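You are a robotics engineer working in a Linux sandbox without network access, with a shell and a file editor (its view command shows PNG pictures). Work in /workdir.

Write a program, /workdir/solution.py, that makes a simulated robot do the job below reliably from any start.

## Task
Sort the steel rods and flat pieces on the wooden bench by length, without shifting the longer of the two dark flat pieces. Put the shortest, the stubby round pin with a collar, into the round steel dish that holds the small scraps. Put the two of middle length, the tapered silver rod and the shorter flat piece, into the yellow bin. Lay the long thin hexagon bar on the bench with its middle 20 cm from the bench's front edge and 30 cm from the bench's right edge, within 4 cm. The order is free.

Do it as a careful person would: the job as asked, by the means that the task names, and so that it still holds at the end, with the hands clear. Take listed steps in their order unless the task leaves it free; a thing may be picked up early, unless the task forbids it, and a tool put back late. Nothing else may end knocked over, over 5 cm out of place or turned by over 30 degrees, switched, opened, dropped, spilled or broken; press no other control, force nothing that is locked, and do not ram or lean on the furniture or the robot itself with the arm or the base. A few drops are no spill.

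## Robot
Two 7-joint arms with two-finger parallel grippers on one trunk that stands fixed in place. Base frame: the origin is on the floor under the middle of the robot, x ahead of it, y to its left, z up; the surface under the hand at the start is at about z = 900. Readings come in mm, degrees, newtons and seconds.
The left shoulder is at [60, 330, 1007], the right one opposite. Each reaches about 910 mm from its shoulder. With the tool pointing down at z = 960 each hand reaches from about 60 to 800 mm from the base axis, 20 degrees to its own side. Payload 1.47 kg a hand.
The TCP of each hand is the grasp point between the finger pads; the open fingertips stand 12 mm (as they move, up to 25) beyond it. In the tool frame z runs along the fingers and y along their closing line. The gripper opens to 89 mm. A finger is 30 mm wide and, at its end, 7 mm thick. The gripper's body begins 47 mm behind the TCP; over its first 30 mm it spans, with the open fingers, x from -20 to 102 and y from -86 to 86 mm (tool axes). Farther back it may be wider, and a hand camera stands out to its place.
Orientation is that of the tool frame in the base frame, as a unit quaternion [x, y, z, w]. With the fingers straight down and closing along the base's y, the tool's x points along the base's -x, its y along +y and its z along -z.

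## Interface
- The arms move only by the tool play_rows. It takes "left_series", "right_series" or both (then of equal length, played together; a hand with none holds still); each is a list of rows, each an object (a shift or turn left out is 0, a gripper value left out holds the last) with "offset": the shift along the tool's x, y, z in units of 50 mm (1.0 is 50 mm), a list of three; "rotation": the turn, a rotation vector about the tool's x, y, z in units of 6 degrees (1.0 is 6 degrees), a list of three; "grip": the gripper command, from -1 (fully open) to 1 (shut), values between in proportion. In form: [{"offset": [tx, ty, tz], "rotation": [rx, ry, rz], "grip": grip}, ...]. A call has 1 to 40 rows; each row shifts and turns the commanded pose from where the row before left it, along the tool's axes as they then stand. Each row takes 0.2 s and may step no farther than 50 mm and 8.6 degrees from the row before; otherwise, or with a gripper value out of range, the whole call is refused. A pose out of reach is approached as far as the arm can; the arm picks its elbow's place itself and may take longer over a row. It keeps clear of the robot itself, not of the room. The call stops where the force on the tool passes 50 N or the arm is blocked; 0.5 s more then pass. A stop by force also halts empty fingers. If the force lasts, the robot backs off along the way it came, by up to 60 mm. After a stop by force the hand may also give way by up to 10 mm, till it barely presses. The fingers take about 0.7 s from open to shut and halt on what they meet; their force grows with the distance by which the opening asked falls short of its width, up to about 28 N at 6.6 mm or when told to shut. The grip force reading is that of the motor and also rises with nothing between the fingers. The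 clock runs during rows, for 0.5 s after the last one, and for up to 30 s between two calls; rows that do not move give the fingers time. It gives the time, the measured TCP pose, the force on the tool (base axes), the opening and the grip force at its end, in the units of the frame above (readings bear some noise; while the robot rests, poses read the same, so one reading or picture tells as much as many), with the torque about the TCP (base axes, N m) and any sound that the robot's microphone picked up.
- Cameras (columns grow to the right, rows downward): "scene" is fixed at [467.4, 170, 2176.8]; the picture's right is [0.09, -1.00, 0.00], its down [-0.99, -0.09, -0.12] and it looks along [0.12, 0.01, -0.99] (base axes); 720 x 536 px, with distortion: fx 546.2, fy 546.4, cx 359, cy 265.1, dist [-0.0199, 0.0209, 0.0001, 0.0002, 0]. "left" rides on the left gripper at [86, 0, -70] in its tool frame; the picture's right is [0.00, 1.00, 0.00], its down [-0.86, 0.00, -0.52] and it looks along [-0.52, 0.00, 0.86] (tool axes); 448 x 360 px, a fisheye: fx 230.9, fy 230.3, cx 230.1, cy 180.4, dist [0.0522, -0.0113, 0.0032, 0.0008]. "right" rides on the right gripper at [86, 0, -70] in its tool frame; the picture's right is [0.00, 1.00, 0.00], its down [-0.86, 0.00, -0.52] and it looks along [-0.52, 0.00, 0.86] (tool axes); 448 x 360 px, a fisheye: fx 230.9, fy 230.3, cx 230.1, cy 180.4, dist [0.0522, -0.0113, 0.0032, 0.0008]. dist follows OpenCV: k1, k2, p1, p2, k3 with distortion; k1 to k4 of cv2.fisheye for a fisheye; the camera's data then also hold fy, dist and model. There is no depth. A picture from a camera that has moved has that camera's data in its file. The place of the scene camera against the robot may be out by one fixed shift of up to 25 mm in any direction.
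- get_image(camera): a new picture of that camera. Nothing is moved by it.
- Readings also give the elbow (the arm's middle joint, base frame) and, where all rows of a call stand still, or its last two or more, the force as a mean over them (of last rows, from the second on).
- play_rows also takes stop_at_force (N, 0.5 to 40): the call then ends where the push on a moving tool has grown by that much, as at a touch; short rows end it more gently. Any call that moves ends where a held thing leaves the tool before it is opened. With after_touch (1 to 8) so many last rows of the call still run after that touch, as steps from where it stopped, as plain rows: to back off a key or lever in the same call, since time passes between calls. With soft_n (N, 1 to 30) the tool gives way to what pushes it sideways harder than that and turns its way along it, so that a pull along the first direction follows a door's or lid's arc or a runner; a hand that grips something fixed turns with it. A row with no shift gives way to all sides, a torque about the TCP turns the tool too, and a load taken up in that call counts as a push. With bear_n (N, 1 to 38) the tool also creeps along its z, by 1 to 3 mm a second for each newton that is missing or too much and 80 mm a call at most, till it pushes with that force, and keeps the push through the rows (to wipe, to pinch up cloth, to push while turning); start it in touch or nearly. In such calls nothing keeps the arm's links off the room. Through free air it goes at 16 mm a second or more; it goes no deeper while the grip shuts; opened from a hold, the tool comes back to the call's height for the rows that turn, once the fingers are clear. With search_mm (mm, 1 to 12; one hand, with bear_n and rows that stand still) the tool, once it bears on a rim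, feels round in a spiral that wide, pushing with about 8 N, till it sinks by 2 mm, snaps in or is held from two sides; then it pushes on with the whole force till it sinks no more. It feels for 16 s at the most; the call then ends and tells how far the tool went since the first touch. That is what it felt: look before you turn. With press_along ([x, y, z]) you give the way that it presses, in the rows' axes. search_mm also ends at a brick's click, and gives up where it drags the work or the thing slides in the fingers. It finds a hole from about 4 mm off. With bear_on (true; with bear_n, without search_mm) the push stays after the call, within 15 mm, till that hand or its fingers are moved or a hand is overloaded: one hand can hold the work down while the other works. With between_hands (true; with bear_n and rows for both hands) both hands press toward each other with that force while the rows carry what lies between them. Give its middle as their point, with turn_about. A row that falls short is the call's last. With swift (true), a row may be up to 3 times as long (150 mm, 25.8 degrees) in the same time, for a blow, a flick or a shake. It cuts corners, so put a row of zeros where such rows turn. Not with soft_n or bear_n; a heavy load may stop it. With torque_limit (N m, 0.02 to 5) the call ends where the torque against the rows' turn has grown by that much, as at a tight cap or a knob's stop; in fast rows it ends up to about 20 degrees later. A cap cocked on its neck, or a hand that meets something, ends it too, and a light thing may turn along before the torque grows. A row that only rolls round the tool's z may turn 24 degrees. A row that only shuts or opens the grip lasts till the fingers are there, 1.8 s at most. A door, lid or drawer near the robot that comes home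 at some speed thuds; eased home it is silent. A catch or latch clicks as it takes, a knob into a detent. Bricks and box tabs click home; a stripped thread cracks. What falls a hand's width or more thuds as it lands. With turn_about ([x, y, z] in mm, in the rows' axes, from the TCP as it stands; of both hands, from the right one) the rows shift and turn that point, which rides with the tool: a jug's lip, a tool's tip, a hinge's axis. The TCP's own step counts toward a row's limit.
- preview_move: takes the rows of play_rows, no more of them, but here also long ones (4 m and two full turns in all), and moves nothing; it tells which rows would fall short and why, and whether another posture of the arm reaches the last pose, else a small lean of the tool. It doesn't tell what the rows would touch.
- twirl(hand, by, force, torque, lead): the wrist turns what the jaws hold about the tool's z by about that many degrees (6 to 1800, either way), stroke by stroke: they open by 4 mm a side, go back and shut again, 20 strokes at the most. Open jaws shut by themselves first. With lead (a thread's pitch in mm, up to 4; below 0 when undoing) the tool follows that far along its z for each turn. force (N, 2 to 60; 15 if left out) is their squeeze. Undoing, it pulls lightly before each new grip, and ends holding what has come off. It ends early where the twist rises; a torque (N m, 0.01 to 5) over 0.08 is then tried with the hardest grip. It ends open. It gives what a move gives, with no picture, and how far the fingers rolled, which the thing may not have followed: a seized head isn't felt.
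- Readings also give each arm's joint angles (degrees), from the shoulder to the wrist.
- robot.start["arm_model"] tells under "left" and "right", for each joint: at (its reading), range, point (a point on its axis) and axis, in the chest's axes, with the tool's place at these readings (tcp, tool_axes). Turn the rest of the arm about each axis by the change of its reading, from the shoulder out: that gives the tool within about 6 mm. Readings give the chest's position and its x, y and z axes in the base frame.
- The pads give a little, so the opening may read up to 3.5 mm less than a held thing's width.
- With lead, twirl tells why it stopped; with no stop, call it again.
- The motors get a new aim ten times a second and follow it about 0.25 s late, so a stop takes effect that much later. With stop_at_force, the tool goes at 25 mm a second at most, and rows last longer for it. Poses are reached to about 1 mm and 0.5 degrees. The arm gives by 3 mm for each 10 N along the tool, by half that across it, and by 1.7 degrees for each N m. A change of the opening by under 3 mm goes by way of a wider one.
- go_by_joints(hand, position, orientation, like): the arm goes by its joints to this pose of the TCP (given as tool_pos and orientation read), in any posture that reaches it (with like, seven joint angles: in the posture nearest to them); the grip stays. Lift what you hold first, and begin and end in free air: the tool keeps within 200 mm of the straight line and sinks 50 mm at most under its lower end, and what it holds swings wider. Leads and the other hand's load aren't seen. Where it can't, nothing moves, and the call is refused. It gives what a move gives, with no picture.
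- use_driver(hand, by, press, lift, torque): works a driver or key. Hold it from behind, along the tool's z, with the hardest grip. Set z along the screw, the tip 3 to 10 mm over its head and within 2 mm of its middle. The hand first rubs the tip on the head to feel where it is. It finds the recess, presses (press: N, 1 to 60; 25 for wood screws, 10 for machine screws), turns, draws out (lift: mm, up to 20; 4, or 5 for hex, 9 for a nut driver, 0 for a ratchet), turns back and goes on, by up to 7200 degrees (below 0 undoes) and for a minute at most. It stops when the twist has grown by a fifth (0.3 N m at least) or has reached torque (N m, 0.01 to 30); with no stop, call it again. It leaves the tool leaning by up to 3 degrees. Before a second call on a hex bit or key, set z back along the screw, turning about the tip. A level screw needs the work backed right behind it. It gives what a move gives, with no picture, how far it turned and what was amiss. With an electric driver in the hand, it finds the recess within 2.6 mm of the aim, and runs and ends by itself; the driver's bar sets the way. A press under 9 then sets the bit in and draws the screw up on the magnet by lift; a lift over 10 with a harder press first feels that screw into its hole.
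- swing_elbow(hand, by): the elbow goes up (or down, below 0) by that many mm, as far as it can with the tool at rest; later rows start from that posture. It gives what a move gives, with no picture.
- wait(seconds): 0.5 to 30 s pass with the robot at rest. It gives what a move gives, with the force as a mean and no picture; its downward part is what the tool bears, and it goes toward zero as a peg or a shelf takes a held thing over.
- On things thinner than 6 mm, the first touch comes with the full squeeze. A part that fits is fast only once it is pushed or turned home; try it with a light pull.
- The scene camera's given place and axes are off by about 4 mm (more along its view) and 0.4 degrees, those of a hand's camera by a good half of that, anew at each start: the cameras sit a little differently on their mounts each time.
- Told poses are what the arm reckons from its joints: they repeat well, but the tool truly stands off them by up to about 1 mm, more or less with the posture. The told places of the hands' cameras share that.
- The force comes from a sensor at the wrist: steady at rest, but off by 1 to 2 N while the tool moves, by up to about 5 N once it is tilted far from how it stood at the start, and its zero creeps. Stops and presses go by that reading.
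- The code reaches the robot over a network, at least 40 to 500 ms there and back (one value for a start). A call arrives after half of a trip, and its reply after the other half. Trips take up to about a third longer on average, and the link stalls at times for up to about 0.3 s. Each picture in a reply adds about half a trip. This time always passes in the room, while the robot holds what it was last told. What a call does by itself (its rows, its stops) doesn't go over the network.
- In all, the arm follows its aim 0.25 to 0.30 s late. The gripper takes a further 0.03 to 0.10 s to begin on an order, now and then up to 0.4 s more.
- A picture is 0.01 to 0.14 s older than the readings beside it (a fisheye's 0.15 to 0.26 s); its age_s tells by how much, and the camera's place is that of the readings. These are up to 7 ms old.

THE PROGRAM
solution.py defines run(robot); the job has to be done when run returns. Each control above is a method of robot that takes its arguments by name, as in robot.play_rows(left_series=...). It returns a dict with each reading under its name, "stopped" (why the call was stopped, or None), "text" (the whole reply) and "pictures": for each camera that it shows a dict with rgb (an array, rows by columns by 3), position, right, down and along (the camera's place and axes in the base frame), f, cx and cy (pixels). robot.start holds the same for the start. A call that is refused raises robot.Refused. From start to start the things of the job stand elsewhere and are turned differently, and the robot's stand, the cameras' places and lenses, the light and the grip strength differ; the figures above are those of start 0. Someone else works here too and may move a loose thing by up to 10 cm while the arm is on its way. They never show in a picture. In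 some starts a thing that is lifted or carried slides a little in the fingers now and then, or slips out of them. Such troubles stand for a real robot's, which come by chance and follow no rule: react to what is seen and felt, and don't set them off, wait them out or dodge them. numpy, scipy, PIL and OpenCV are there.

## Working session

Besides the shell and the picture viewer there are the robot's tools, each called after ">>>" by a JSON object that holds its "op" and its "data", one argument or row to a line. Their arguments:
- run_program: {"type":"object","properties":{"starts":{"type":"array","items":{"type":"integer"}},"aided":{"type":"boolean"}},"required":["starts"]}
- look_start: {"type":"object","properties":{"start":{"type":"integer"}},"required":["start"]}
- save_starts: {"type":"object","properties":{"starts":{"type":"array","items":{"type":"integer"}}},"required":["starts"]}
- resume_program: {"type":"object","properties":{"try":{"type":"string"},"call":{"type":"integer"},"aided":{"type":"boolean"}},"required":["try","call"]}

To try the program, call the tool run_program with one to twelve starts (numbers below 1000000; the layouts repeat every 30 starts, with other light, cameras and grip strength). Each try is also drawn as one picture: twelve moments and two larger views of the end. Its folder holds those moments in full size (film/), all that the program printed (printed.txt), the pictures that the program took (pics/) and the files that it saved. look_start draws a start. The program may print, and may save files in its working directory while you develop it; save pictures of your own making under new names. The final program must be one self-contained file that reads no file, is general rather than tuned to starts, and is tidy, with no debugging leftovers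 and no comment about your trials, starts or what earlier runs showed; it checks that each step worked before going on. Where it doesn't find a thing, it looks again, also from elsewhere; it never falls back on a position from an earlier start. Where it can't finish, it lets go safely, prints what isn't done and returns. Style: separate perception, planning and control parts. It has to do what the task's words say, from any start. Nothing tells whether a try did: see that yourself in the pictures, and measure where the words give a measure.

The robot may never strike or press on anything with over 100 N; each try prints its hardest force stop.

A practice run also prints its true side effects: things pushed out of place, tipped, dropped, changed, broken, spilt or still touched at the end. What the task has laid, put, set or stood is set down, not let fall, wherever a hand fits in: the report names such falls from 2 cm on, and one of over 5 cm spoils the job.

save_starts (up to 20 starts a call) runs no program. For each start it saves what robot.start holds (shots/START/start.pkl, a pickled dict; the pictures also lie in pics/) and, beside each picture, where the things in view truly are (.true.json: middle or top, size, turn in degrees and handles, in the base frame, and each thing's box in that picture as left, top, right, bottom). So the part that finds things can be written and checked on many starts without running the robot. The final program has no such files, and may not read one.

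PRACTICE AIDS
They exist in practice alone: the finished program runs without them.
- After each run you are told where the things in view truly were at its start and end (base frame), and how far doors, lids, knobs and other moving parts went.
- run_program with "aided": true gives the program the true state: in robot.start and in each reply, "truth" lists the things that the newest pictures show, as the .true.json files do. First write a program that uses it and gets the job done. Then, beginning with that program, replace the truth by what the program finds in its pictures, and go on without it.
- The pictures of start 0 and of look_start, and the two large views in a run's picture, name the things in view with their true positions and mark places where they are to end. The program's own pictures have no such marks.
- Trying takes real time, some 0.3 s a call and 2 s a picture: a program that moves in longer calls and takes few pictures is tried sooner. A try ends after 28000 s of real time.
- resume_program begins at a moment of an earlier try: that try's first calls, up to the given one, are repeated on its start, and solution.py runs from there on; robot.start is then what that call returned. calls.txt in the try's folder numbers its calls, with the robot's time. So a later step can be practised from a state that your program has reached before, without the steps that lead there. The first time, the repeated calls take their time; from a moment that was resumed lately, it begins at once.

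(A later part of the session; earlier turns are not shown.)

```bash
cd /workdir; ls; ls src dev runs; wc -l src/*.py dev/*.py; cat src/p0_model.py
```

```text
dev
pics
runs
shots
solution.py
src
start0
v
dev:
__pycache__
base.py
data.py
ev.sh
evalp.py
ex1.py
geo.py
kin.py
mont.py
offline.py
ov.py
ov_arm.py
pin2.py
pintest.py
plantest.py
rect.py
shelf.py
shim.py
show.py
tab.py
tr.sh
vptest.py

runs:
003_start12
004_start2
005_start2
006_start0
007_start1
007_start2
007_start3
007_start4
007_start5
007_start6
008_start1
008_start10
008_start11
008_start12
008_start13
008_start14
008_start8
008_start9
009_start11
010_start4
011_start2

src:
p0_model.py
p1_perception.py
p2_plan.py
p3_control.py
p4_job.py
  223 src/p0_model.py
  424 src/p1_perception.py
  401 src/p2_plan.py
  116 src/p3_control.py
  253 src/p4_job.py
   45 dev/base.py
    6 dev/data.py
   55 dev/evalp.py
   28 dev/ex1.py
   33 dev/geo.py
   33 dev/kin.py
    8 dev/mont.py
   29 dev/offline.py
   15 dev/ov.py
   18 dev/ov_arm.py
   15 dev/pin2.py
   13 dev/pintest.py
   13 dev/plantest.py
   15 dev/rect.py
    9 dev/shelf.py
   98 dev/shim.py
    6 dev/show.py
   20 dev/tab.py
    8 dev/vptest.py
 1884 total
"""Sort the steel pieces on the bench by length.

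The collared pin is stood in the scrap dish, the tapered rod and the shorter flat
piece are laid in the yellow bin, and the hexagon bar is laid at its measured place.

Parts: geometry and shapes, perception, planning, control, the job.
Units are millimetres, degrees and newtons; poses are 4 x 4 matrices in the base frame.
"""
from collections import namedtuple
from itertools import product

import cv2
import numpy as np
from scipy import ndimage
from scipy.spatial import ConvexHull
from scipy.spatial.transform import Rotation

# ======================================================================================
# Geometry and shapes
# ======================================================================================

X, Y, Z = np.eye(3)
BENCH_Z = 900.0
BENCH_DEPTH, BENCH_LENGTH = 650.0, 1500.0
BAR_FROM_FRONT, BAR_FROM_RIGHT, BAR_TOLERANCE = 200.0, 300.0, 40.0
BIN_FLOOR, BIN_RIM, BIN_INNER_END = 4.0, 125.0, 112.0
DISH_FLOOR, DISH_RIM = 14.0, 42.0

PIN, ROD, SHORT_FLAT, HEX_BAR = "collared pin", "tapered rod", "shorter flat piece", "hexagon bar"
LONG_FLAT, BIN, DISH = "longer flat piece", "yellow bin", "scrap dish"


def shift(vector):
    pose = np.eye(4)
    pose[:3, 3] = vector
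    return pose


def turn(axis, degrees):
    pose = np.eye(4)
    pose[:3, :3] = Rotation.from_rotvec(np.radians(degrees) * np.asarray(axis)).as_matrix()
    return pose


def inverse(pose):
    return np.linalg.inv(pose)


def carry(pose, points):
    """Points of a local frame, in the frame that the pose (or stack of poses) is given in."""
    return points @ np.swapaxes(pose[..., :3, :3], -1, -2) + pose[..., None, :3, 3]


def local(pose, points):
    """Points of the outer frame, in the pose's own frame."""
    return (points - pose[:3, 3]) @ pose[:3, :3]


def unit(vectors):
    return vectors / np.maximum(np.linalg.norm(vectors, axis=-1, keepdims=True), 1e-9)


def bearing(vector):
    return np.degrees(np.arctan2(vector[..., 1], vector[..., 0]))


def wrapped(degrees):
    return (degrees + 180.0) % 360.0 - 180.0


def apart(a, b):
    """Distance and angle between two poses."""
    angle = Rotation.from_matrix(a[:3, :3].T @ b[:3, :3]).magnitude()
    return np.linalg.norm(a[:3, 3] - b[:3, 3]), np.degrees(angle)


def between(a, b, share):
    pose = a.copy()
    step = Rotation.from_matrix(a[:3, :3].T @ b[:3, :3]).as_rotvec()
    pose[:3, :3] = a[:3, :3] @ Rotation.from_rotvec(share * step).as_matrix()
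    pose[:3, 3] += share * (b[:3, 3] - a[:3, 3])
    return pose


def line(a, b, count):
    return np.array([between(a, b, share) for share in np.linspace(0, 1, count)])


def tool_pose(position, heading, tilt=0.0):
    """Fingers down, camera toward the heading; a tilt swings the fingers toward it."""
    return shift(position) @ turn(Z, heading) @ turn(Y, -tilt) @ turn(X, 180)


class Shape:
    """A solid made of blocks (x0, x1, y0, y1, z0, z1) and rings round z (r0, r1, z0, z1)."""

    def __init__(self, blocks=(), rings=()):
        self.blocks = np.array(blocks, float).reshape(-1, 3, 2)
        self.rings = np.array(rings, float).reshape(-1, 2, 2)
        hulls = list(self.blocks) + [[(-r, r), (-r, r), z] for (_, r), z in self.rings]
        self.low, self.high = np.min(hulls, axis=(0, 2)), np.max(hulls, axis=(0, 2))

    def distance(self, points):
        """Signed distance of points given in the shape's own frame."""
        polar = np.stack([np.hypot(points[:, 0], points[:, 1]), points[:, 2]], axis=1)
        nearest = np.full(len(points), np.inf)
        for parts, where in ((self.blocks, points), (self.rings, polar)):
            for part in parts:
                gap = np.maximum(part[:, 0] - where, where - part[:, 1])
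                outside = np.linalg.norm(np.maximum(gap, 0), axis=1)
                nearest = np.minimum(nearest, outside + np.minimum(gap.max(axis=1), 0))
        return nearest

    def skin(self, spacing=16.0):
        """Points along the edges of all parts."""
        points = []
        for (x0, x1), ys, zs in self.blocks:
            points += product(np.linspace(x0, x1, int((x1 - x0) / spacing) + 2), ys, zs)
        for (_, r), (z0, z1) in self.rings:
            heights = np.linspace(z0, z1, int((z1 - z0) / spacing) + 2)
            for z, angle in product(heights, np.radians(np.arange(0, 360, 45))):
                points.append((r * np.cos(angle), r * np.sin(angle), z))
        return np.array(points)


# Bars have their origin in the middle and x along them, the rod's x points to its tip.
# Pin, dish and bin have their origin under the middle, the bin's x points to its open front.
SHAPES = {
    PIN: Shape(rings=[(0, 22, 0, 8), (0, 12.5, 8, 88), (0, 18, 88, 108)]),
    ROD: Shape([(-90, -20, -16, 16, -14, 14), (-20, 90, -6, 6, -6, 6)]),
    SHORT_FLAT: Shape([(-110, 110, -15, 15, -5, 5)]),
    LONG_FLAT: Shape([(-150, 150, -22.5, 22.5, -4, 4)]),
    HEX_BAR: Shape([(-180, 180, -11, 11, -9.5, 9.5)]),
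    DISH: Shape(rings=[(62, 75, 0, DISH_RIM)]),
    BIN: Shape([(-117, 115, 71, 75, 0, BIN_RIM), (-117, 115, -75, -71, 0, BIN_RIM),
                (-117, -BIN_INNER_END, -75, 75, 0, BIN_RIM), (BIN_INNER_END, 117, -75, 75, 0, 72),
                (BIN_INNER_END, 115, 60, 75, 0, BIN_RIM), (BIN_INNER_END, 115, -75, -60, 0, BIN_RIM)]),
}
# Wall, shelf and peg hooks, from the front right corner of the bench top.
FIXTURES = Shape([(BENCH_DEPTH, 800, -500, 2000, -100, 1200), (520, 700, 420, 970, 250, 274),
                  (515, 700, -100, 1600, 370, 1200)])

Piece = namedtuple("Piece", "width weight centre")    # grip width, weight, centre of mass
PIECES = {
    PIN: Piece(25.0, 5.2, 55.0 * Z),
    SHORT_FLAT: Piece(30.0, 5.1, 0.0 * X),
    ROD: Piece(32.0, 4.4, -42.0 * X),
    HEX_BAR: Piece(22.0, 8.7, 0.0 * X),
}

FULL_OPENING = 88.8
FINGER_HALF_WIDTH = 15.0
CAMERA_MOUNT = np.array([86.0, 0.0, -70.0])
FINGERS, LINKAGE, BODY, LINKS, LOAD = range(5)


def fingertip(opening):
    """How far the fingertips stand beyond the TCP; they ride on 55 mm links."""
    return np.sqrt(55.0 ** 2 - (opening / 2 - 8.9) ** 2) - 30.0


def hand_spheres(opening):
    """The gripper as rows of x, y, z, radius and group, in the tool frame."""
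    tip, pad = fingertip(opening), opening / 2
    root = np.array([pad + 8, tip - 46])
    knuckle = np.array([46.5 + 0.41 * opening, -38 - 0.2 * opening - 0.0018 * opening ** 2])
    half = [(x, pad + 3.5, tip - z, 3.5, FINGERS) for x, z in product((-11.5, -4, 4, 11.5), (3.5, 9))]
    half += [(x, pad + 6, tip - z, 6, FINGERS) for x, z in product((-10, 0, 10), (17, 26, 35))]
    half += [(x, *(root + share * (knuckle - root)), 8 - 2 * share, LINKAGE)
             for x, share in product((-5, 5), (0, 0.33, 0.67, 1))]
    half += [(0, knuckle[0] - 10, knuckle[1] - 13, 8, LINKAGE)]
    half += [(x, y, -57, 10, LINKAGE) for x, y in product((-17, 17), (8, 25, 42))]
    half += [(0, 26, -75, 27, LINKAGE), (0, 18, -105, 34, LINKAGE), (0, 16, -135, 38, BODY)]
    middle = [(-44, 0, -98, 21, BODY), (-44, 0, -112, 21, BODY), (94, 0, -84, 20, BODY),
              (70, 0, -102, 8, BODY), (52, 0, -115, 8, BODY),
              (0, 0, -175, 50, BODY), (0, 0, -215, 45, BODY), (0, 0, -255, 48, BODY)]
    return np.array(half + [(x, -y, *rest) for x, y, *rest in half] + middle, float)


class Layout:
    """What is known of the bench: its corner, the things on it and any other clutter."""

    def __init__(self):
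        self.corner = None      # front right corner of the bench top
        self.poses = {}
        self.clutter = None     # (origin, cell size, grid of distances)

    def distance(self, points, without=(), horizon=70.0):
        """Distance of points from everything but the bench top, up to the horizon."""
        flat = points.reshape(-1, 3)
        nearest = np.full(len(flat), horizon)
        solids = [(SHAPES[name], pose) for name, pose in self.poses.items() if name not in without]
        if self.corner is not None:
            solids.append((FIXTURES, shift(self.corner)))
        for shape, pose in solids:
            own = local(pose, flat)
            near = np.all((own > shape.low - horizon) & (own < shape.high + horizon), axis=1)
            nearest[near] = np.minimum(nearest[near], shape.distance(own[near]))
        if self.clutter is not None:
            origin, cell, grid = self.clutter
            where = ((flat - origin) / cell).T
            nearest = np.minimum(nearest, ndimage.map_coordinates(grid, where, order=1, cval=horizon))
        return nearest.reshape(points.shape[:-1])

    def bar_place(self):
        return self.corner + (BAR_FROM_FRONT, BAR_FROM_RIGHT, 0.0)

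    def inside(self, name, container):
        """Whether a piece is known to lie within the walls of the bin or the dish."""
        if name not in self.poses or container not in self.poses:
            return False
        x, y, z = (inverse(self.poses[container]) @ self.poses[name])[:3, 3]
        if container == DISH:
            return np.hypot(x, y) < 62 and z < DISH_RIM
        return abs(x) < BIN_INNER_END and abs(y) < 71 and z < BIN_RIM

    def sorted(self, name):
        if name == HEX_BAR:
            return name in self.poses and np.linalg.norm(
                self.poses[name][:2, 3] - self.bar_place()[:2]) < BAR_TOLERANCE / 2
        return self.inside(name, DISH if name == PIN else BIN)
```

```bash
cd /workdir; cat src/p1_perception.py
```

```text
# ======================================================================================
# Perception
# ======================================================================================

def loft(rings, sides, axis=2):
    """Corners of a body whose sections, at (place, radius), are regular polygons."""
    angles = np.linspace(0, 2 * np.pi, sides, endpoint=False)
    corners = [(r * np.sin(a), r * np.cos(a), place) for place, r in rings for a in angles]
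    return np.roll(corners, axis - 2, axis=1)


def slab(xs, ys, zs):
    return np.array(list(product(xs, ys, zs)), float)


def hand_parts(opening):
    """Corners of the parts of a gripper that its camera sees, the two fingertips first."""
    tip, pad = fingertip(opening) - 2.3, opening / 2
    parts = [slab((-15, 15), (pad, pad + 7), (tip - 34, tip)),
             slab((-14, 14), (pad, pad + 11), (tip - 44, tip - 15)),
             np.vstack([slab((-14, 14), (pad + 2, pad + 16), (tip - 48, tip - 36)),
                        slab((-10, 10), (20, 54 + 0.41 * opening), (-55, -38 - 0.2 * opening))])]
    return [part * (1, sign, 1) for part in parts for sign in (1, -1)] + [slab((-30, 21), (-50, 50), (-70, -47))]


def blur(image, sigma):
    return cv2.GaussianBlur(image, (0, 0), sigma)


def sample(image, pixels):
    """Values of an image at a list or a grid of pixel places."""
    places = pixels.reshape(len(pixels), -1, 2).astype(np.float32)
    return cv2.remap(image, places, None, cv2.INTER_LINEAR).reshape(pixels.shape[:-1] + image.shape[2:])


class Outline:
    """The visible form of a thing: convex parts, and points along their edges. The first part
    of a hollow thing hides nothing."""

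    def __init__(self, *parts, spacing=4.0, hollow=False):
        self.parts, self.hollow = parts, hollow
        hulls = [ConvexHull(part) for part in parts]
        self.faces = [np.unique(hull.equations.round(5), axis=0) for hull in hulls[hollow:]]
        edges = []
        for hull in hulls:
            for face, neighbours in enumerate(hull.neighbors):
                for other in neighbours[neighbours > face]:
                    normals = hull.equations[[face, other], :3]
                    if normals[0] @ normals[1] < 0.9999:
                        a, b = hull.points[np.intersect1d(*hull.simplices[[face, other]])]
                        count = int(np.linalg.norm(b - a) / spacing) + 1
                        edges += [(a + (i + 0.5) / count * (b - a), (b - a) / count, *normals)
                                  for i in range(count)]
        self.points, self.steps, self.left, self.right = np.swapaxes(edges, 0, 1)
        self.sharp = (self.left * self.right).sum(axis=1) < 0.7
        self.middle = (self.points.min(axis=0) + self.points.max(axis=0)) / 2
        self.radius = np.linalg.norm(self.points - self.middle, axis=1).max() + 2

    def hides(self, eye, points):
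        """Which points lie behind or within the thing; all is given in its own frame."""
        hidden = np.zeros(len(points), bool)
        near_by = np.linalg.norm(np.cross(unit(points - eye), self.middle - eye), axis=1) < self.radius
        for faces in self.faces if near_by.any() else ():
            near = faces[:, :3] @ eye + faces[:, 3] + 0.2
            far = points[near_by] @ faces[:, :3].T + faces[:, 3] + 0.2
            crossing = near / (near - far + 1e-12)
            enter = np.where(near > 0, np.where(far > 0, 2.0, crossing), 0.0).max(axis=1)
            hidden[near_by] |= enter < np.where((near <= 0) & (far > 0), crossing, 1.0).min(axis=1)
        return hidden

    def edges(self, eye):
        """Points and steps along the edges that show from a place in the thing's own frame."""
        left, right = (((eye - self.points) * normals).sum(axis=1) > 0 for normals in (self.left, self.right))
        shown = np.flatnonzero((left != right) | (left & self.sharp))
        if len(self.parts) > 1:
            shown = shown[~self.hides(eye, self.points[shown])]
        return self.points[shown], self.steps[shown]


OUTLINES = {
    PIN: Outline(loft([(0, 22), (4, 22), (10, 12.5)], 20), loft([(8, 12.5), (90, 12.5)], 20),
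                 loft([(88, 18), (102, 18), (107, 12), (110, 2)], 20)),
    ROD: Outline(loft([(-90, 16), (-20, 16)], 6, axis=0), loft([(-21, 6.5), (90, 4)], 12, axis=0)),
    SHORT_FLAT: Outline(slab((-110, 110), (-15, 15), (-5, 5))),
    LONG_FLAT: Outline(slab((-150, 150), (-22.5, 22.5), (-4, 4))),
    HEX_BAR: Outline(loft([(-180, 11), (180, 11)], 6, axis=0)),
    DISH: Outline(loft([(0, 62), (DISH_RIM, 75)], 32), loft([(DISH_FLOOR - 1, 60), (DISH_FLOOR, 62)], 32),
                  hollow=True),
    BIN: Outline(slab((-114, 117), (71, 75), (0, BIN_RIM)), slab((-114, 117), (-75, -71), (0, BIN_RIM)),
                 slab((-114, -110), (-75, 75), (0, BIN_RIM)), slab((112, 119), (-75, 75), (0, 72)), spacing=8.0),
}

# How a thing may rest on the bench, and how it is then looked for from above: its pose before it
# is turned and shifted, the span of turns that differ, the heights at which groups of its parts
# show, and the play of the fit (three shifts, three turns).
Posture = namedtuple("Posture", "rest span levels play")
LYING, STANDING = (20, 20, 6, 0, 4, 10), (20, 20, 0, 0, 0, 0)
POSTURES = {
    BIN: [Posture(np.eye(4), 180, [(BIN_RIM, [0, 1])], (30, 30, 0, 0, 0, 15))],
    LONG_FLAT: [Posture(shift(4 * Z), 180, [(8, [0])], (20, 20, 0, 0, 0, 10))],
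    DISH: [Posture(np.eye(4), 1, [(DISH_RIM, [0]), (DISH_FLOOR, [1])], STANDING)],
    HEX_BAR: [Posture(shift(9.5 * Z), 180, [(14, [0])], LYING)],
    SHORT_FLAT: [Posture(shift(8 * Z), 180, [(14, [0])], LYING)],
    ROD: [Posture(shift(14 * Z), 360, [(14, [0]), (14, [1])], LYING)],
    PIN: [Posture(np.eye(4), 1, [(103, [2]), (8, [0])], STANDING),
          Posture(shift(20 * Z) @ turn(Y, 92) @ shift(-55 * Z), 360, [(22, [0]), (22, [1]), (22, [2])], LYING)],
}


class View:
    """A picture of a hand's camera, in the measures that set steel and yellow apart from wood."""

    def __init__(self, picture, side, tool, width):
        self.side, self.tool, self.width = side, tool, width
        self.eye = self.told_eye = np.array(picture["position"], float)
        self.axes = unit(np.array([picture[key] for key in ("right", "down", "along")], float))
        self.focal = np.array([picture["f"], picture["fy"]])
        self.centre = np.array([picture["cx"], picture["cy"]])
        self.lens = np.r_[picture["dist"][::-1], 1.0]
        rgb = picture["rgb"].astype(np.float32)
        red, green, blue = np.moveaxis(np.log(blur(rgb, 1.0) + 5), 2, 0)
        warmth = red - blue
        self.warmth = warmth - np.median(warmth[(warmth > 0.58) & (warmth < 1.0)])
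        light = np.log(blur(rgb[..., 1], 0.7) + 8)
        grey = np.clip((-self.warmth - 0.06) / 0.18, 0, 1)
        yellow = np.clip((green - blue - 0.72) / 0.4, 0, 1)
        # Two measures in units of a clear edge, and how much the colour is that of the material.
        self.layers = {"steel": np.dstack([light / 0.3, np.minimum(self.warmth, 0.6) / 0.08, grey]),
                       "yellow": np.dstack([0 * light, yellow / 0.25, yellow])}
        self.open = np.ones(light.shape, np.float32)

    def pixels(self, points):
        seen = (points - self.eye) @ self.axes.T
        across = np.hypot(seen[..., 0], seen[..., 1]) + 1e-9
        angle = np.arctan2(across, seen[..., 2])
        stretch = angle * np.polyval(self.lens, np.minimum(angle, 1.6) ** 2) / across
        return self.centre + self.focal * seen[..., :2] * stretch[..., None]

    def without(self, solids, margin):
        """The open part of the picture, less some convex solids given by their corners."""
        mask = np.ones_like(self.open)
        for corners in solids:
            rays = unit(corners - self.eye)
            middle = unit(rays.mean(axis=0))
            if middle @ self.axes[2] > 0:
                plane = (rays / np.maximum(rays @ middle, 0.05)[:, None]) @ self.axes[:2].T
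                ring = corners[cv2.convexHull(plane.astype(np.float32), returnPoints=False)[:, 0]]
                border = np.linspace(ring, np.roll(ring, -1, axis=0), 12, axis=1).reshape(-1, 3)
                cv2.fillPoly(mask, [self.pixels(border).round().astype(np.int32)], 0.0)
        return self.open * cv2.erode(mask, np.ones((2 * margin + 1,) * 2))

    def adjust(self, error):
        """Take out the error of the camera's mount, and mask the hand and the picture's dark rim."""
        self.eye = self.told_eye - self.tool[:3, :3] @ error
        inner = np.zeros_like(self.open)
        cv2.circle(inner, np.round(self.centre).astype(int), round(1.08 * self.focal[0]), 1.0, -1)
        self.open = np.pad(inner[4:-4, 4:-4], 4)
        self.open = self.without([carry(self.tool, part) for part in hand_parts(self.width)], 3)


def long_axis(name, pose):
    return pose[:3, 2 if name == PIN else 0].copy()


def layer_of(name):
    return "yellow" if name == BIN else "steel"


def nudge(amounts):
    """The pose of a small shift and turn, given as six numbers."""
    pose = shift(amounts[:3])
    pose[:3, :3] = Rotation.from_rotvec(amounts[3:], degrees=True).as_matrix()
    return pose


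class Match:
    """The edges that a thing would show at a pose, and the contrast found across them."""

    STEP = 0.75     # pixels between the samples across an edge

    def __init__(self, outline, pose, views, others=(), layer="steel", reach=4.0):
        count = round(reach / self.STEP)
        across = np.arange(-count - 2, count + 3) * self.STEP
        self.pose, self.offsets, self.seen = pose, across[2:-2], []
        tones, lengths, sizes = [np.zeros((0, len(across), 3))], [[]], [[]]
        for view in views:
            if not sample(view.open, view.pixels(carry(pose, outline.points[::12]))).any():
                continue
            points, steps = outline.edges(local(pose, view.eye))
            points, steps = carry(pose, points), steps @ pose[:3, :3].T
            pixels = view.pixels(points)
            shown = sample(view.open, pixels) > 0.5
            for other, where in others:
                shown[shown] = ~other.hides(local(where, view.eye), local(where, points[shown]))
            if shown.any():
                points, pixels, steps = points[shown], pixels[shown], steps[shown]
                along = view.pixels(points + steps) - pixels
                normals = unit(along[:, ::-1] * (1, -1))
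                tones.append(sample(view.layers[layer], pixels[:, None] + across[:, None] * normals[:, None]))
                lengths.append(np.linalg.norm(along, axis=1))
                self.seen.append((view, points, pixels, normals))
        tones, self.lengths = np.vstack(tones), np.concatenate(lengths)
        contrast = np.linalg.norm(tones[:, 4:, :2] - tones[:, :-4, :2], axis=2)
        peak = ndimage.maximum_filter1d(contrast, 7, axis=1) + 1e-6
        self.evidence = contrast ** 2 / (1 + contrast ** 2) * (contrast / peak) ** 4
        self.length = self.lengths.sum()
        in_place = self.evidence[:, np.abs(self.offsets) < 1.0].max(axis=1)
        self.support = in_place @ self.lengths / (self.length + 1e-6)

    def correction(self, pivot, play, done):
        """The small move about a pivot that lays the edges best on the contrast. Play is the
        usual size of each of its six parts, of which some is already done."""
        moves = np.array([pivot @ nudge(amounts) @ inverse(pivot) for amounts in 0.1 * np.eye(6)])
        rates = 10 * np.vstack([((view.pixels(carry(moves, points)) - pixels) * normals).sum(axis=2).T
                                for view, points, pixels, normals in self.seen])
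        stiffness, amounts = 1 / (np.square(play) + 1e-6), np.zeros(6)
        for spread in np.geomspace(self.offsets[-1] / 2, 1.0, 8):
            likely = self.evidence * np.exp(-0.5 * ((self.offsets - (rates @ amounts)[:, None]) / spread) ** 2)
            total = likely.sum(axis=1) + 1e-9
            weights = total / (total + 0.5) * self.lengths / (40 * spread)
            amounts = np.linalg.solve(rates.T @ (weights[:, None] * rates) + np.diag(stiffness),
                                      rates.T @ (weights * (likely @ self.offsets) / total) - stiffness * done)
        return amounts


def fit(outline, pose, pivot, play, views, others=(), layer="steel", reaches=(9, 5, 4)):
    """Move a pose, within its play about a pivot, until the outline lies on the edges seen."""
    held, done = inverse(pivot) @ pose, np.zeros(6)
    for reach in reaches:
        match = Match(outline, pivot @ nudge(done) @ held, views, others, layer, reach)
        if not match.seen:
            return match
        done += match.correction(pivot @ nudge(done), play, done)
    return Match(outline, pivot @ nudge(done) @ held, views, others, layer)


def edge_field(tones):
    """Edges of an image as vectors at twice their angle, so that their sense does not count."""
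    dx, dy = (np.atleast_3d(cv2.Sobel(tones, cv2.CV_32F, *order) / 4) for order in ((1, 0), (0, 1)))
    field = np.dstack([(dx * dx - dy * dy).sum(axis=2), (2 * dx * dy).sum(axis=2)])
    return field / (1 + np.linalg.norm(field, axis=2, keepdims=True))


class Chart:
    """Views laid onto level planes over a patch of the bench, to search it as from above."""

    CELL = 3.0

    def __init__(self, views, low, high):
        self.views, self.laid = views, {}
        xs, ys = (np.arange(a, b, self.CELL) for a, b in zip(low[:2], high[:2]))
        self.places = np.dstack([*np.meshgrid(xs, ys), np.full((len(ys), len(xs)), BENCH_Z)])

    def level(self, height, layer, masks):
        """Edge field and colour at a height, as the mean of the views, where their masks are open."""
        total = np.zeros(self.places.shape[:2] + (4,), np.float32)
        for view, mask in zip(self.views, masks):
            if (view, height, layer) not in self.laid:
                points = self.places + height * Z
                pixels = view.pixels(points).astype(np.float32)
                tones = sample(view.layers[layer], pixels)
                steep = unit(view.eye - points)[..., 2:].astype(np.float32) ** 3
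                measures = np.dstack([edge_field(tones[..., :2]), tones[..., 2:], np.ones_like(steep)])
                self.laid[view, height, layer] = pixels, steep * measures
            pixels, measures = self.laid[view, height, layer]
            total += measures * (sample(mask, pixels) > 0.5)[..., None]
        total[..., 2] -= 0.3 * total[..., 3]
        return total[..., :3] / (total[..., 3:] + 0.15)

    def stencil(self, corners, size):
        """What the chart shows of a convex part: its edge field, and colour within but not around."""
        inside = np.zeros((3 * size, 3 * size), np.float32)
        outline = cv2.convexHull((corners[:, :2] * 3 / self.CELL + 3 * (size // 2) + 1).round().astype(np.int32))
        inside = cv2.resize(cv2.fillConvexPoly(inside, outline, 1.0), (size, size), interpolation=cv2.INTER_AREA)
        return np.dstack([edge_field(2 * blur(inside, 0.8)), 2 * (inside - blur(inside, 3.0))])

    def guesses(self, name, posture, masks, count):
        """The likeliest places and turns of a thing, as poses on the bench top."""
        outline = OUTLINES[name]
        levels = {height: self.level(height, layer_of(name), masks) for height, _ in posture.levels}
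        size = 2 * int(np.linalg.norm(carry(posture.rest, outline.points)[:, :2], axis=1).max() / self.CELL + 8) + 1
        yaws, scores = np.arange(0, posture.span, 540 / outline.radius), []
        for yaw in yaws:
            stencils = dict.fromkeys(levels, 0)
            for height, chosen in posture.levels:
                corners = carry(turn(Z, yaw) @ posture.rest, np.vstack([outline.parts[i] for i in chosen]))
                stencils[height] = stencils[height] + self.stencil(corners, size)
            scores.append(sum(cv2.matchTemplate(np.pad(levels[height], ((size // 2,) * 2,) * 2 + ((0, 0),)),
                                                stencils[height], cv2.TM_CCORR) for height in levels))
        scores = np.array(scores)
        peaks = np.argwhere(scores == ndimage.maximum_filter(scores, (7, 9, 9), mode="wrap"))
        peaks = peaks[np.argsort(-scores[tuple(peaks.T)])[:count]]
        return [shift(self.places[row, column]) @ turn(Z, yaws[i]) for i, row, column in peaks]


class Sight:
    """Keeps the layout up to date from the pictures of the hands' cameras."""

    FINGERTIPS = Outline(*hand_parts(FULL_OPENING)[:2], spacing=1.5)
    SURE = {"steel": 0.48, "yellow": 0.22}      # least support for a thing to count as seen
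    CHANCE = {"steel": 0.40, "yellow": 0.08}    # support that edges of other things may give

    def __init__(self, layout):
        self.layout = layout
        self.mount_errors = {"left": [], "right": []}

    def view(self, picture, side, tool, width):
        """Prepare a picture. Where it shows the open fingers, they tell how its camera sits."""
        view, errors = View(picture, side, tool, width), self.mount_errors[side]
        if width > FULL_OPENING - 1.5:
            match = fit(self.FINGERTIPS, tool, tool, (3, 3, 3, 0, 0, 0), [view], reaches=(12, 6, 4))
            errors.append(local(tool, match.pose[:3, 3]))
        self.adjust([view])
        return view

    def adjust(self, views):
        for view in views:
            view.adjust(np.median(self.mount_errors[view.side] or [np.zeros(3)], axis=0))

    def find_bench(self, views):
        """The front and the right edge are the innermost long lines on these sides."""
        def innermost(places, strengths):
            last = np.flatnonzero(strengths >= max(0.5 * strengths.max(), 0.25))
            return places[last[-1]] - Chart.CELL if len(last) else None

        chart = Chart(views, (60, -1000), (850, 600))
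        lines = chart.level(0, "steel", [view.open for view in views])[..., 0]
        xs, ys = chart.places[0, :, 0], chart.places[:, 0, 1]
        front = innermost(xs[xs < 550], np.median(lines[ys > -500][:, xs < 550], axis=0))
        if front is None:
            return False
        along = (xs > front + 10) & (xs < front + 320)
        right = innermost(ys[ys < -480], -lines[ys < -480][:, along].mean(axis=1))
        if right is not None:
            self.layout.corner = np.array([front, right, BENCH_Z])
        return right is not None

    def known(self, but=None):
        return [(OUTLINES[name], pose) for name, pose in self.layout.poses.items() if name != but]

    def merit(self, name, match):
        return (match.support - self.CHANCE[layer_of(name)]) * match.length

    def possible(self, name, pose):
        """Whether a thing could be there: over the bench, and not within another one."""
        shape = SHAPES[name]
        core = carry(pose, (shape.skin() + np.roll(shape.skin(), 2, axis=0)) / 2)
        x, y, _ = carry(pose, OUTLINES[name].middle[None])[0] - self.layout.corner
        overlaps = [SHAPES[other].distance(local(where, core)) < 0
                    for other, where in self.layout.poses.items() if other not in (name, BIN, DISH)]
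        return 0 < x < BENCH_DEPTH and y > 0 and np.any(overlaps or [[False]], axis=0).mean() < 0.2

    def locate(self, name, chart, more=()):
        """Look for a thing on a chart and where it last was; note where it is, or forget it."""
        before = self.layout.poses.get(name)
        outline, layer, others = OUTLINES[name], layer_of(name), self.known(but=name) + list(more)
        solids = [carry(pose, part) for other, pose in others if not other.hollow for part in other.parts]
        masks = [view.without(solids, 2) for view in chart.views]
        starts = [(place @ flip @ posture.rest, place, posture.play, 1.0) for posture in POSTURES[name]
                  for place in chart.guesses(name, posture, masks, 8)
                  for flip in (np.eye(4), turn(Z, 180))[:1 + (name == BIN)]]
        if before is not None:
            upright = name == PIN and before[2, 2] > 0.9
            posture = POSTURES[name][0 if upright else -1]
            place = shift(carry(before, outline.middle[None])[0]) @ turn(Z, bearing(long_axis(name, before)))
            starts.append((before, place, np.multiply(posture.play, 0.5), 1.15))
        found = []
        for pose, pivot, play, favour in starts:
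            match = fit(outline, pose, pivot, play, chart.views, others, layer, (22, 9, 4) if name == BIN else (9, 5, 4))
            if match.support * favour > self.SURE[layer] and match.length > 150 and self.possible(name, match.pose):
                found.append((self.merit(name, match) * favour, match))
        self.layout.poses.pop(name, None)
        self.last = sorted(found, key=lambda entry: -entry[0])
        if found:
            self.layout.poses[name] = max(found, key=lambda entry: entry[0])[1].pose

    def survey(self, views):
        self.adjust(views)
        chart = Chart(views, self.layout.corner - 10, self.layout.corner + (BENCH_DEPTH - 8, BENCH_LENGTH, 0))
        for name in POSTURES:
            self.locate(name, chart)
        self.map_clutter(views)

    def refresh(self, views, names, load=None):
        """Look for things anew within some way of where they last were."""
        held = [] if load is None else [(OUTLINES[load.name], views[-1].tool @ load.hold)]
        for name in names:
            middle, reach = self.layout.poses[name][:3, 3], OUTLINES[name].radius + 110
            self.locate(name, Chart(views, middle - reach, middle + reach), held)

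    def in_hand(self, view, load):
        """How the load sits now: it may have slid down or along, and swung between the pads."""
        pads = shift((0, 0, min(load.hold[2, 3], 18.0) * (load.name != PIN)))
        along = long_axis(load.name, load.hold)
        along[1] = 0
        slides, swings = (range(-36, 13, 6), range(-24, 25, 6)) if load.name == PIN else (range(-24, 25, 8), (-8, 0, 8))
        best, best_merit = load.hold, 0.0
        for slide, swing in product(slides, swings):
            hold = pads @ turn(Y, swing) @ inverse(pads) @ shift(slide * along) @ load.hold
            match = fit(OUTLINES[load.name], view.tool @ hold, view.tool @ pads, (5, 1, 5, 1, 4, 1), [view], reaches=(14, 6, 4))
            distance, angle = apart(inverse(view.tool) @ match.pose, load.hold)
            merit = self.merit(load.name, match) - distance - 2 * angle
            if merit > best_merit:
                best, best_merit = inverse(view.tool) @ match.pose, merit
        self.last = best_merit
        return load._replace(hold=best)

    def map_clutter(self, views):
        """Whatever else stands on the bench fills the space where no view shows bare wood."""
        cell, origin = 10.0, self.layout.corner
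        points = origin + cell * np.moveaxis(np.indices((66, 150, 27)), 0, -1)
        bare, strange = np.zeros((2, *points.shape[:3]), bool)
        solids = [carry(pose, part) for outline, pose in self.known() for part in outline.parts]
        for view in views:
            pixels = view.pixels(points)
            shown = sample(view.without(solids, 3), pixels) > 0.5
            wooden = np.abs(sample(blur(view.warmth, 1.5), pixels)) < 0.15
            bare |= shown & wooden
            strange |= shown & ~wooden
        filled = strange & ~bare
        footprints = ndimage.binary_opening(filled[:, :, :3].all(axis=2) & (points[..., 0, 0] < origin[0] + 620), np.ones((3, 3)))
        filled &= ndimage.binary_dilation(footprints, iterations=2)[..., None] & (points[..., 2] < BENCH_Z + 155)
        distances = ndimage.distance_transform_edt(~filled) * cell - cell / 2 if filled.any() else None
        self.layout.clutter = None if distances is None else (origin, cell, distances)
```

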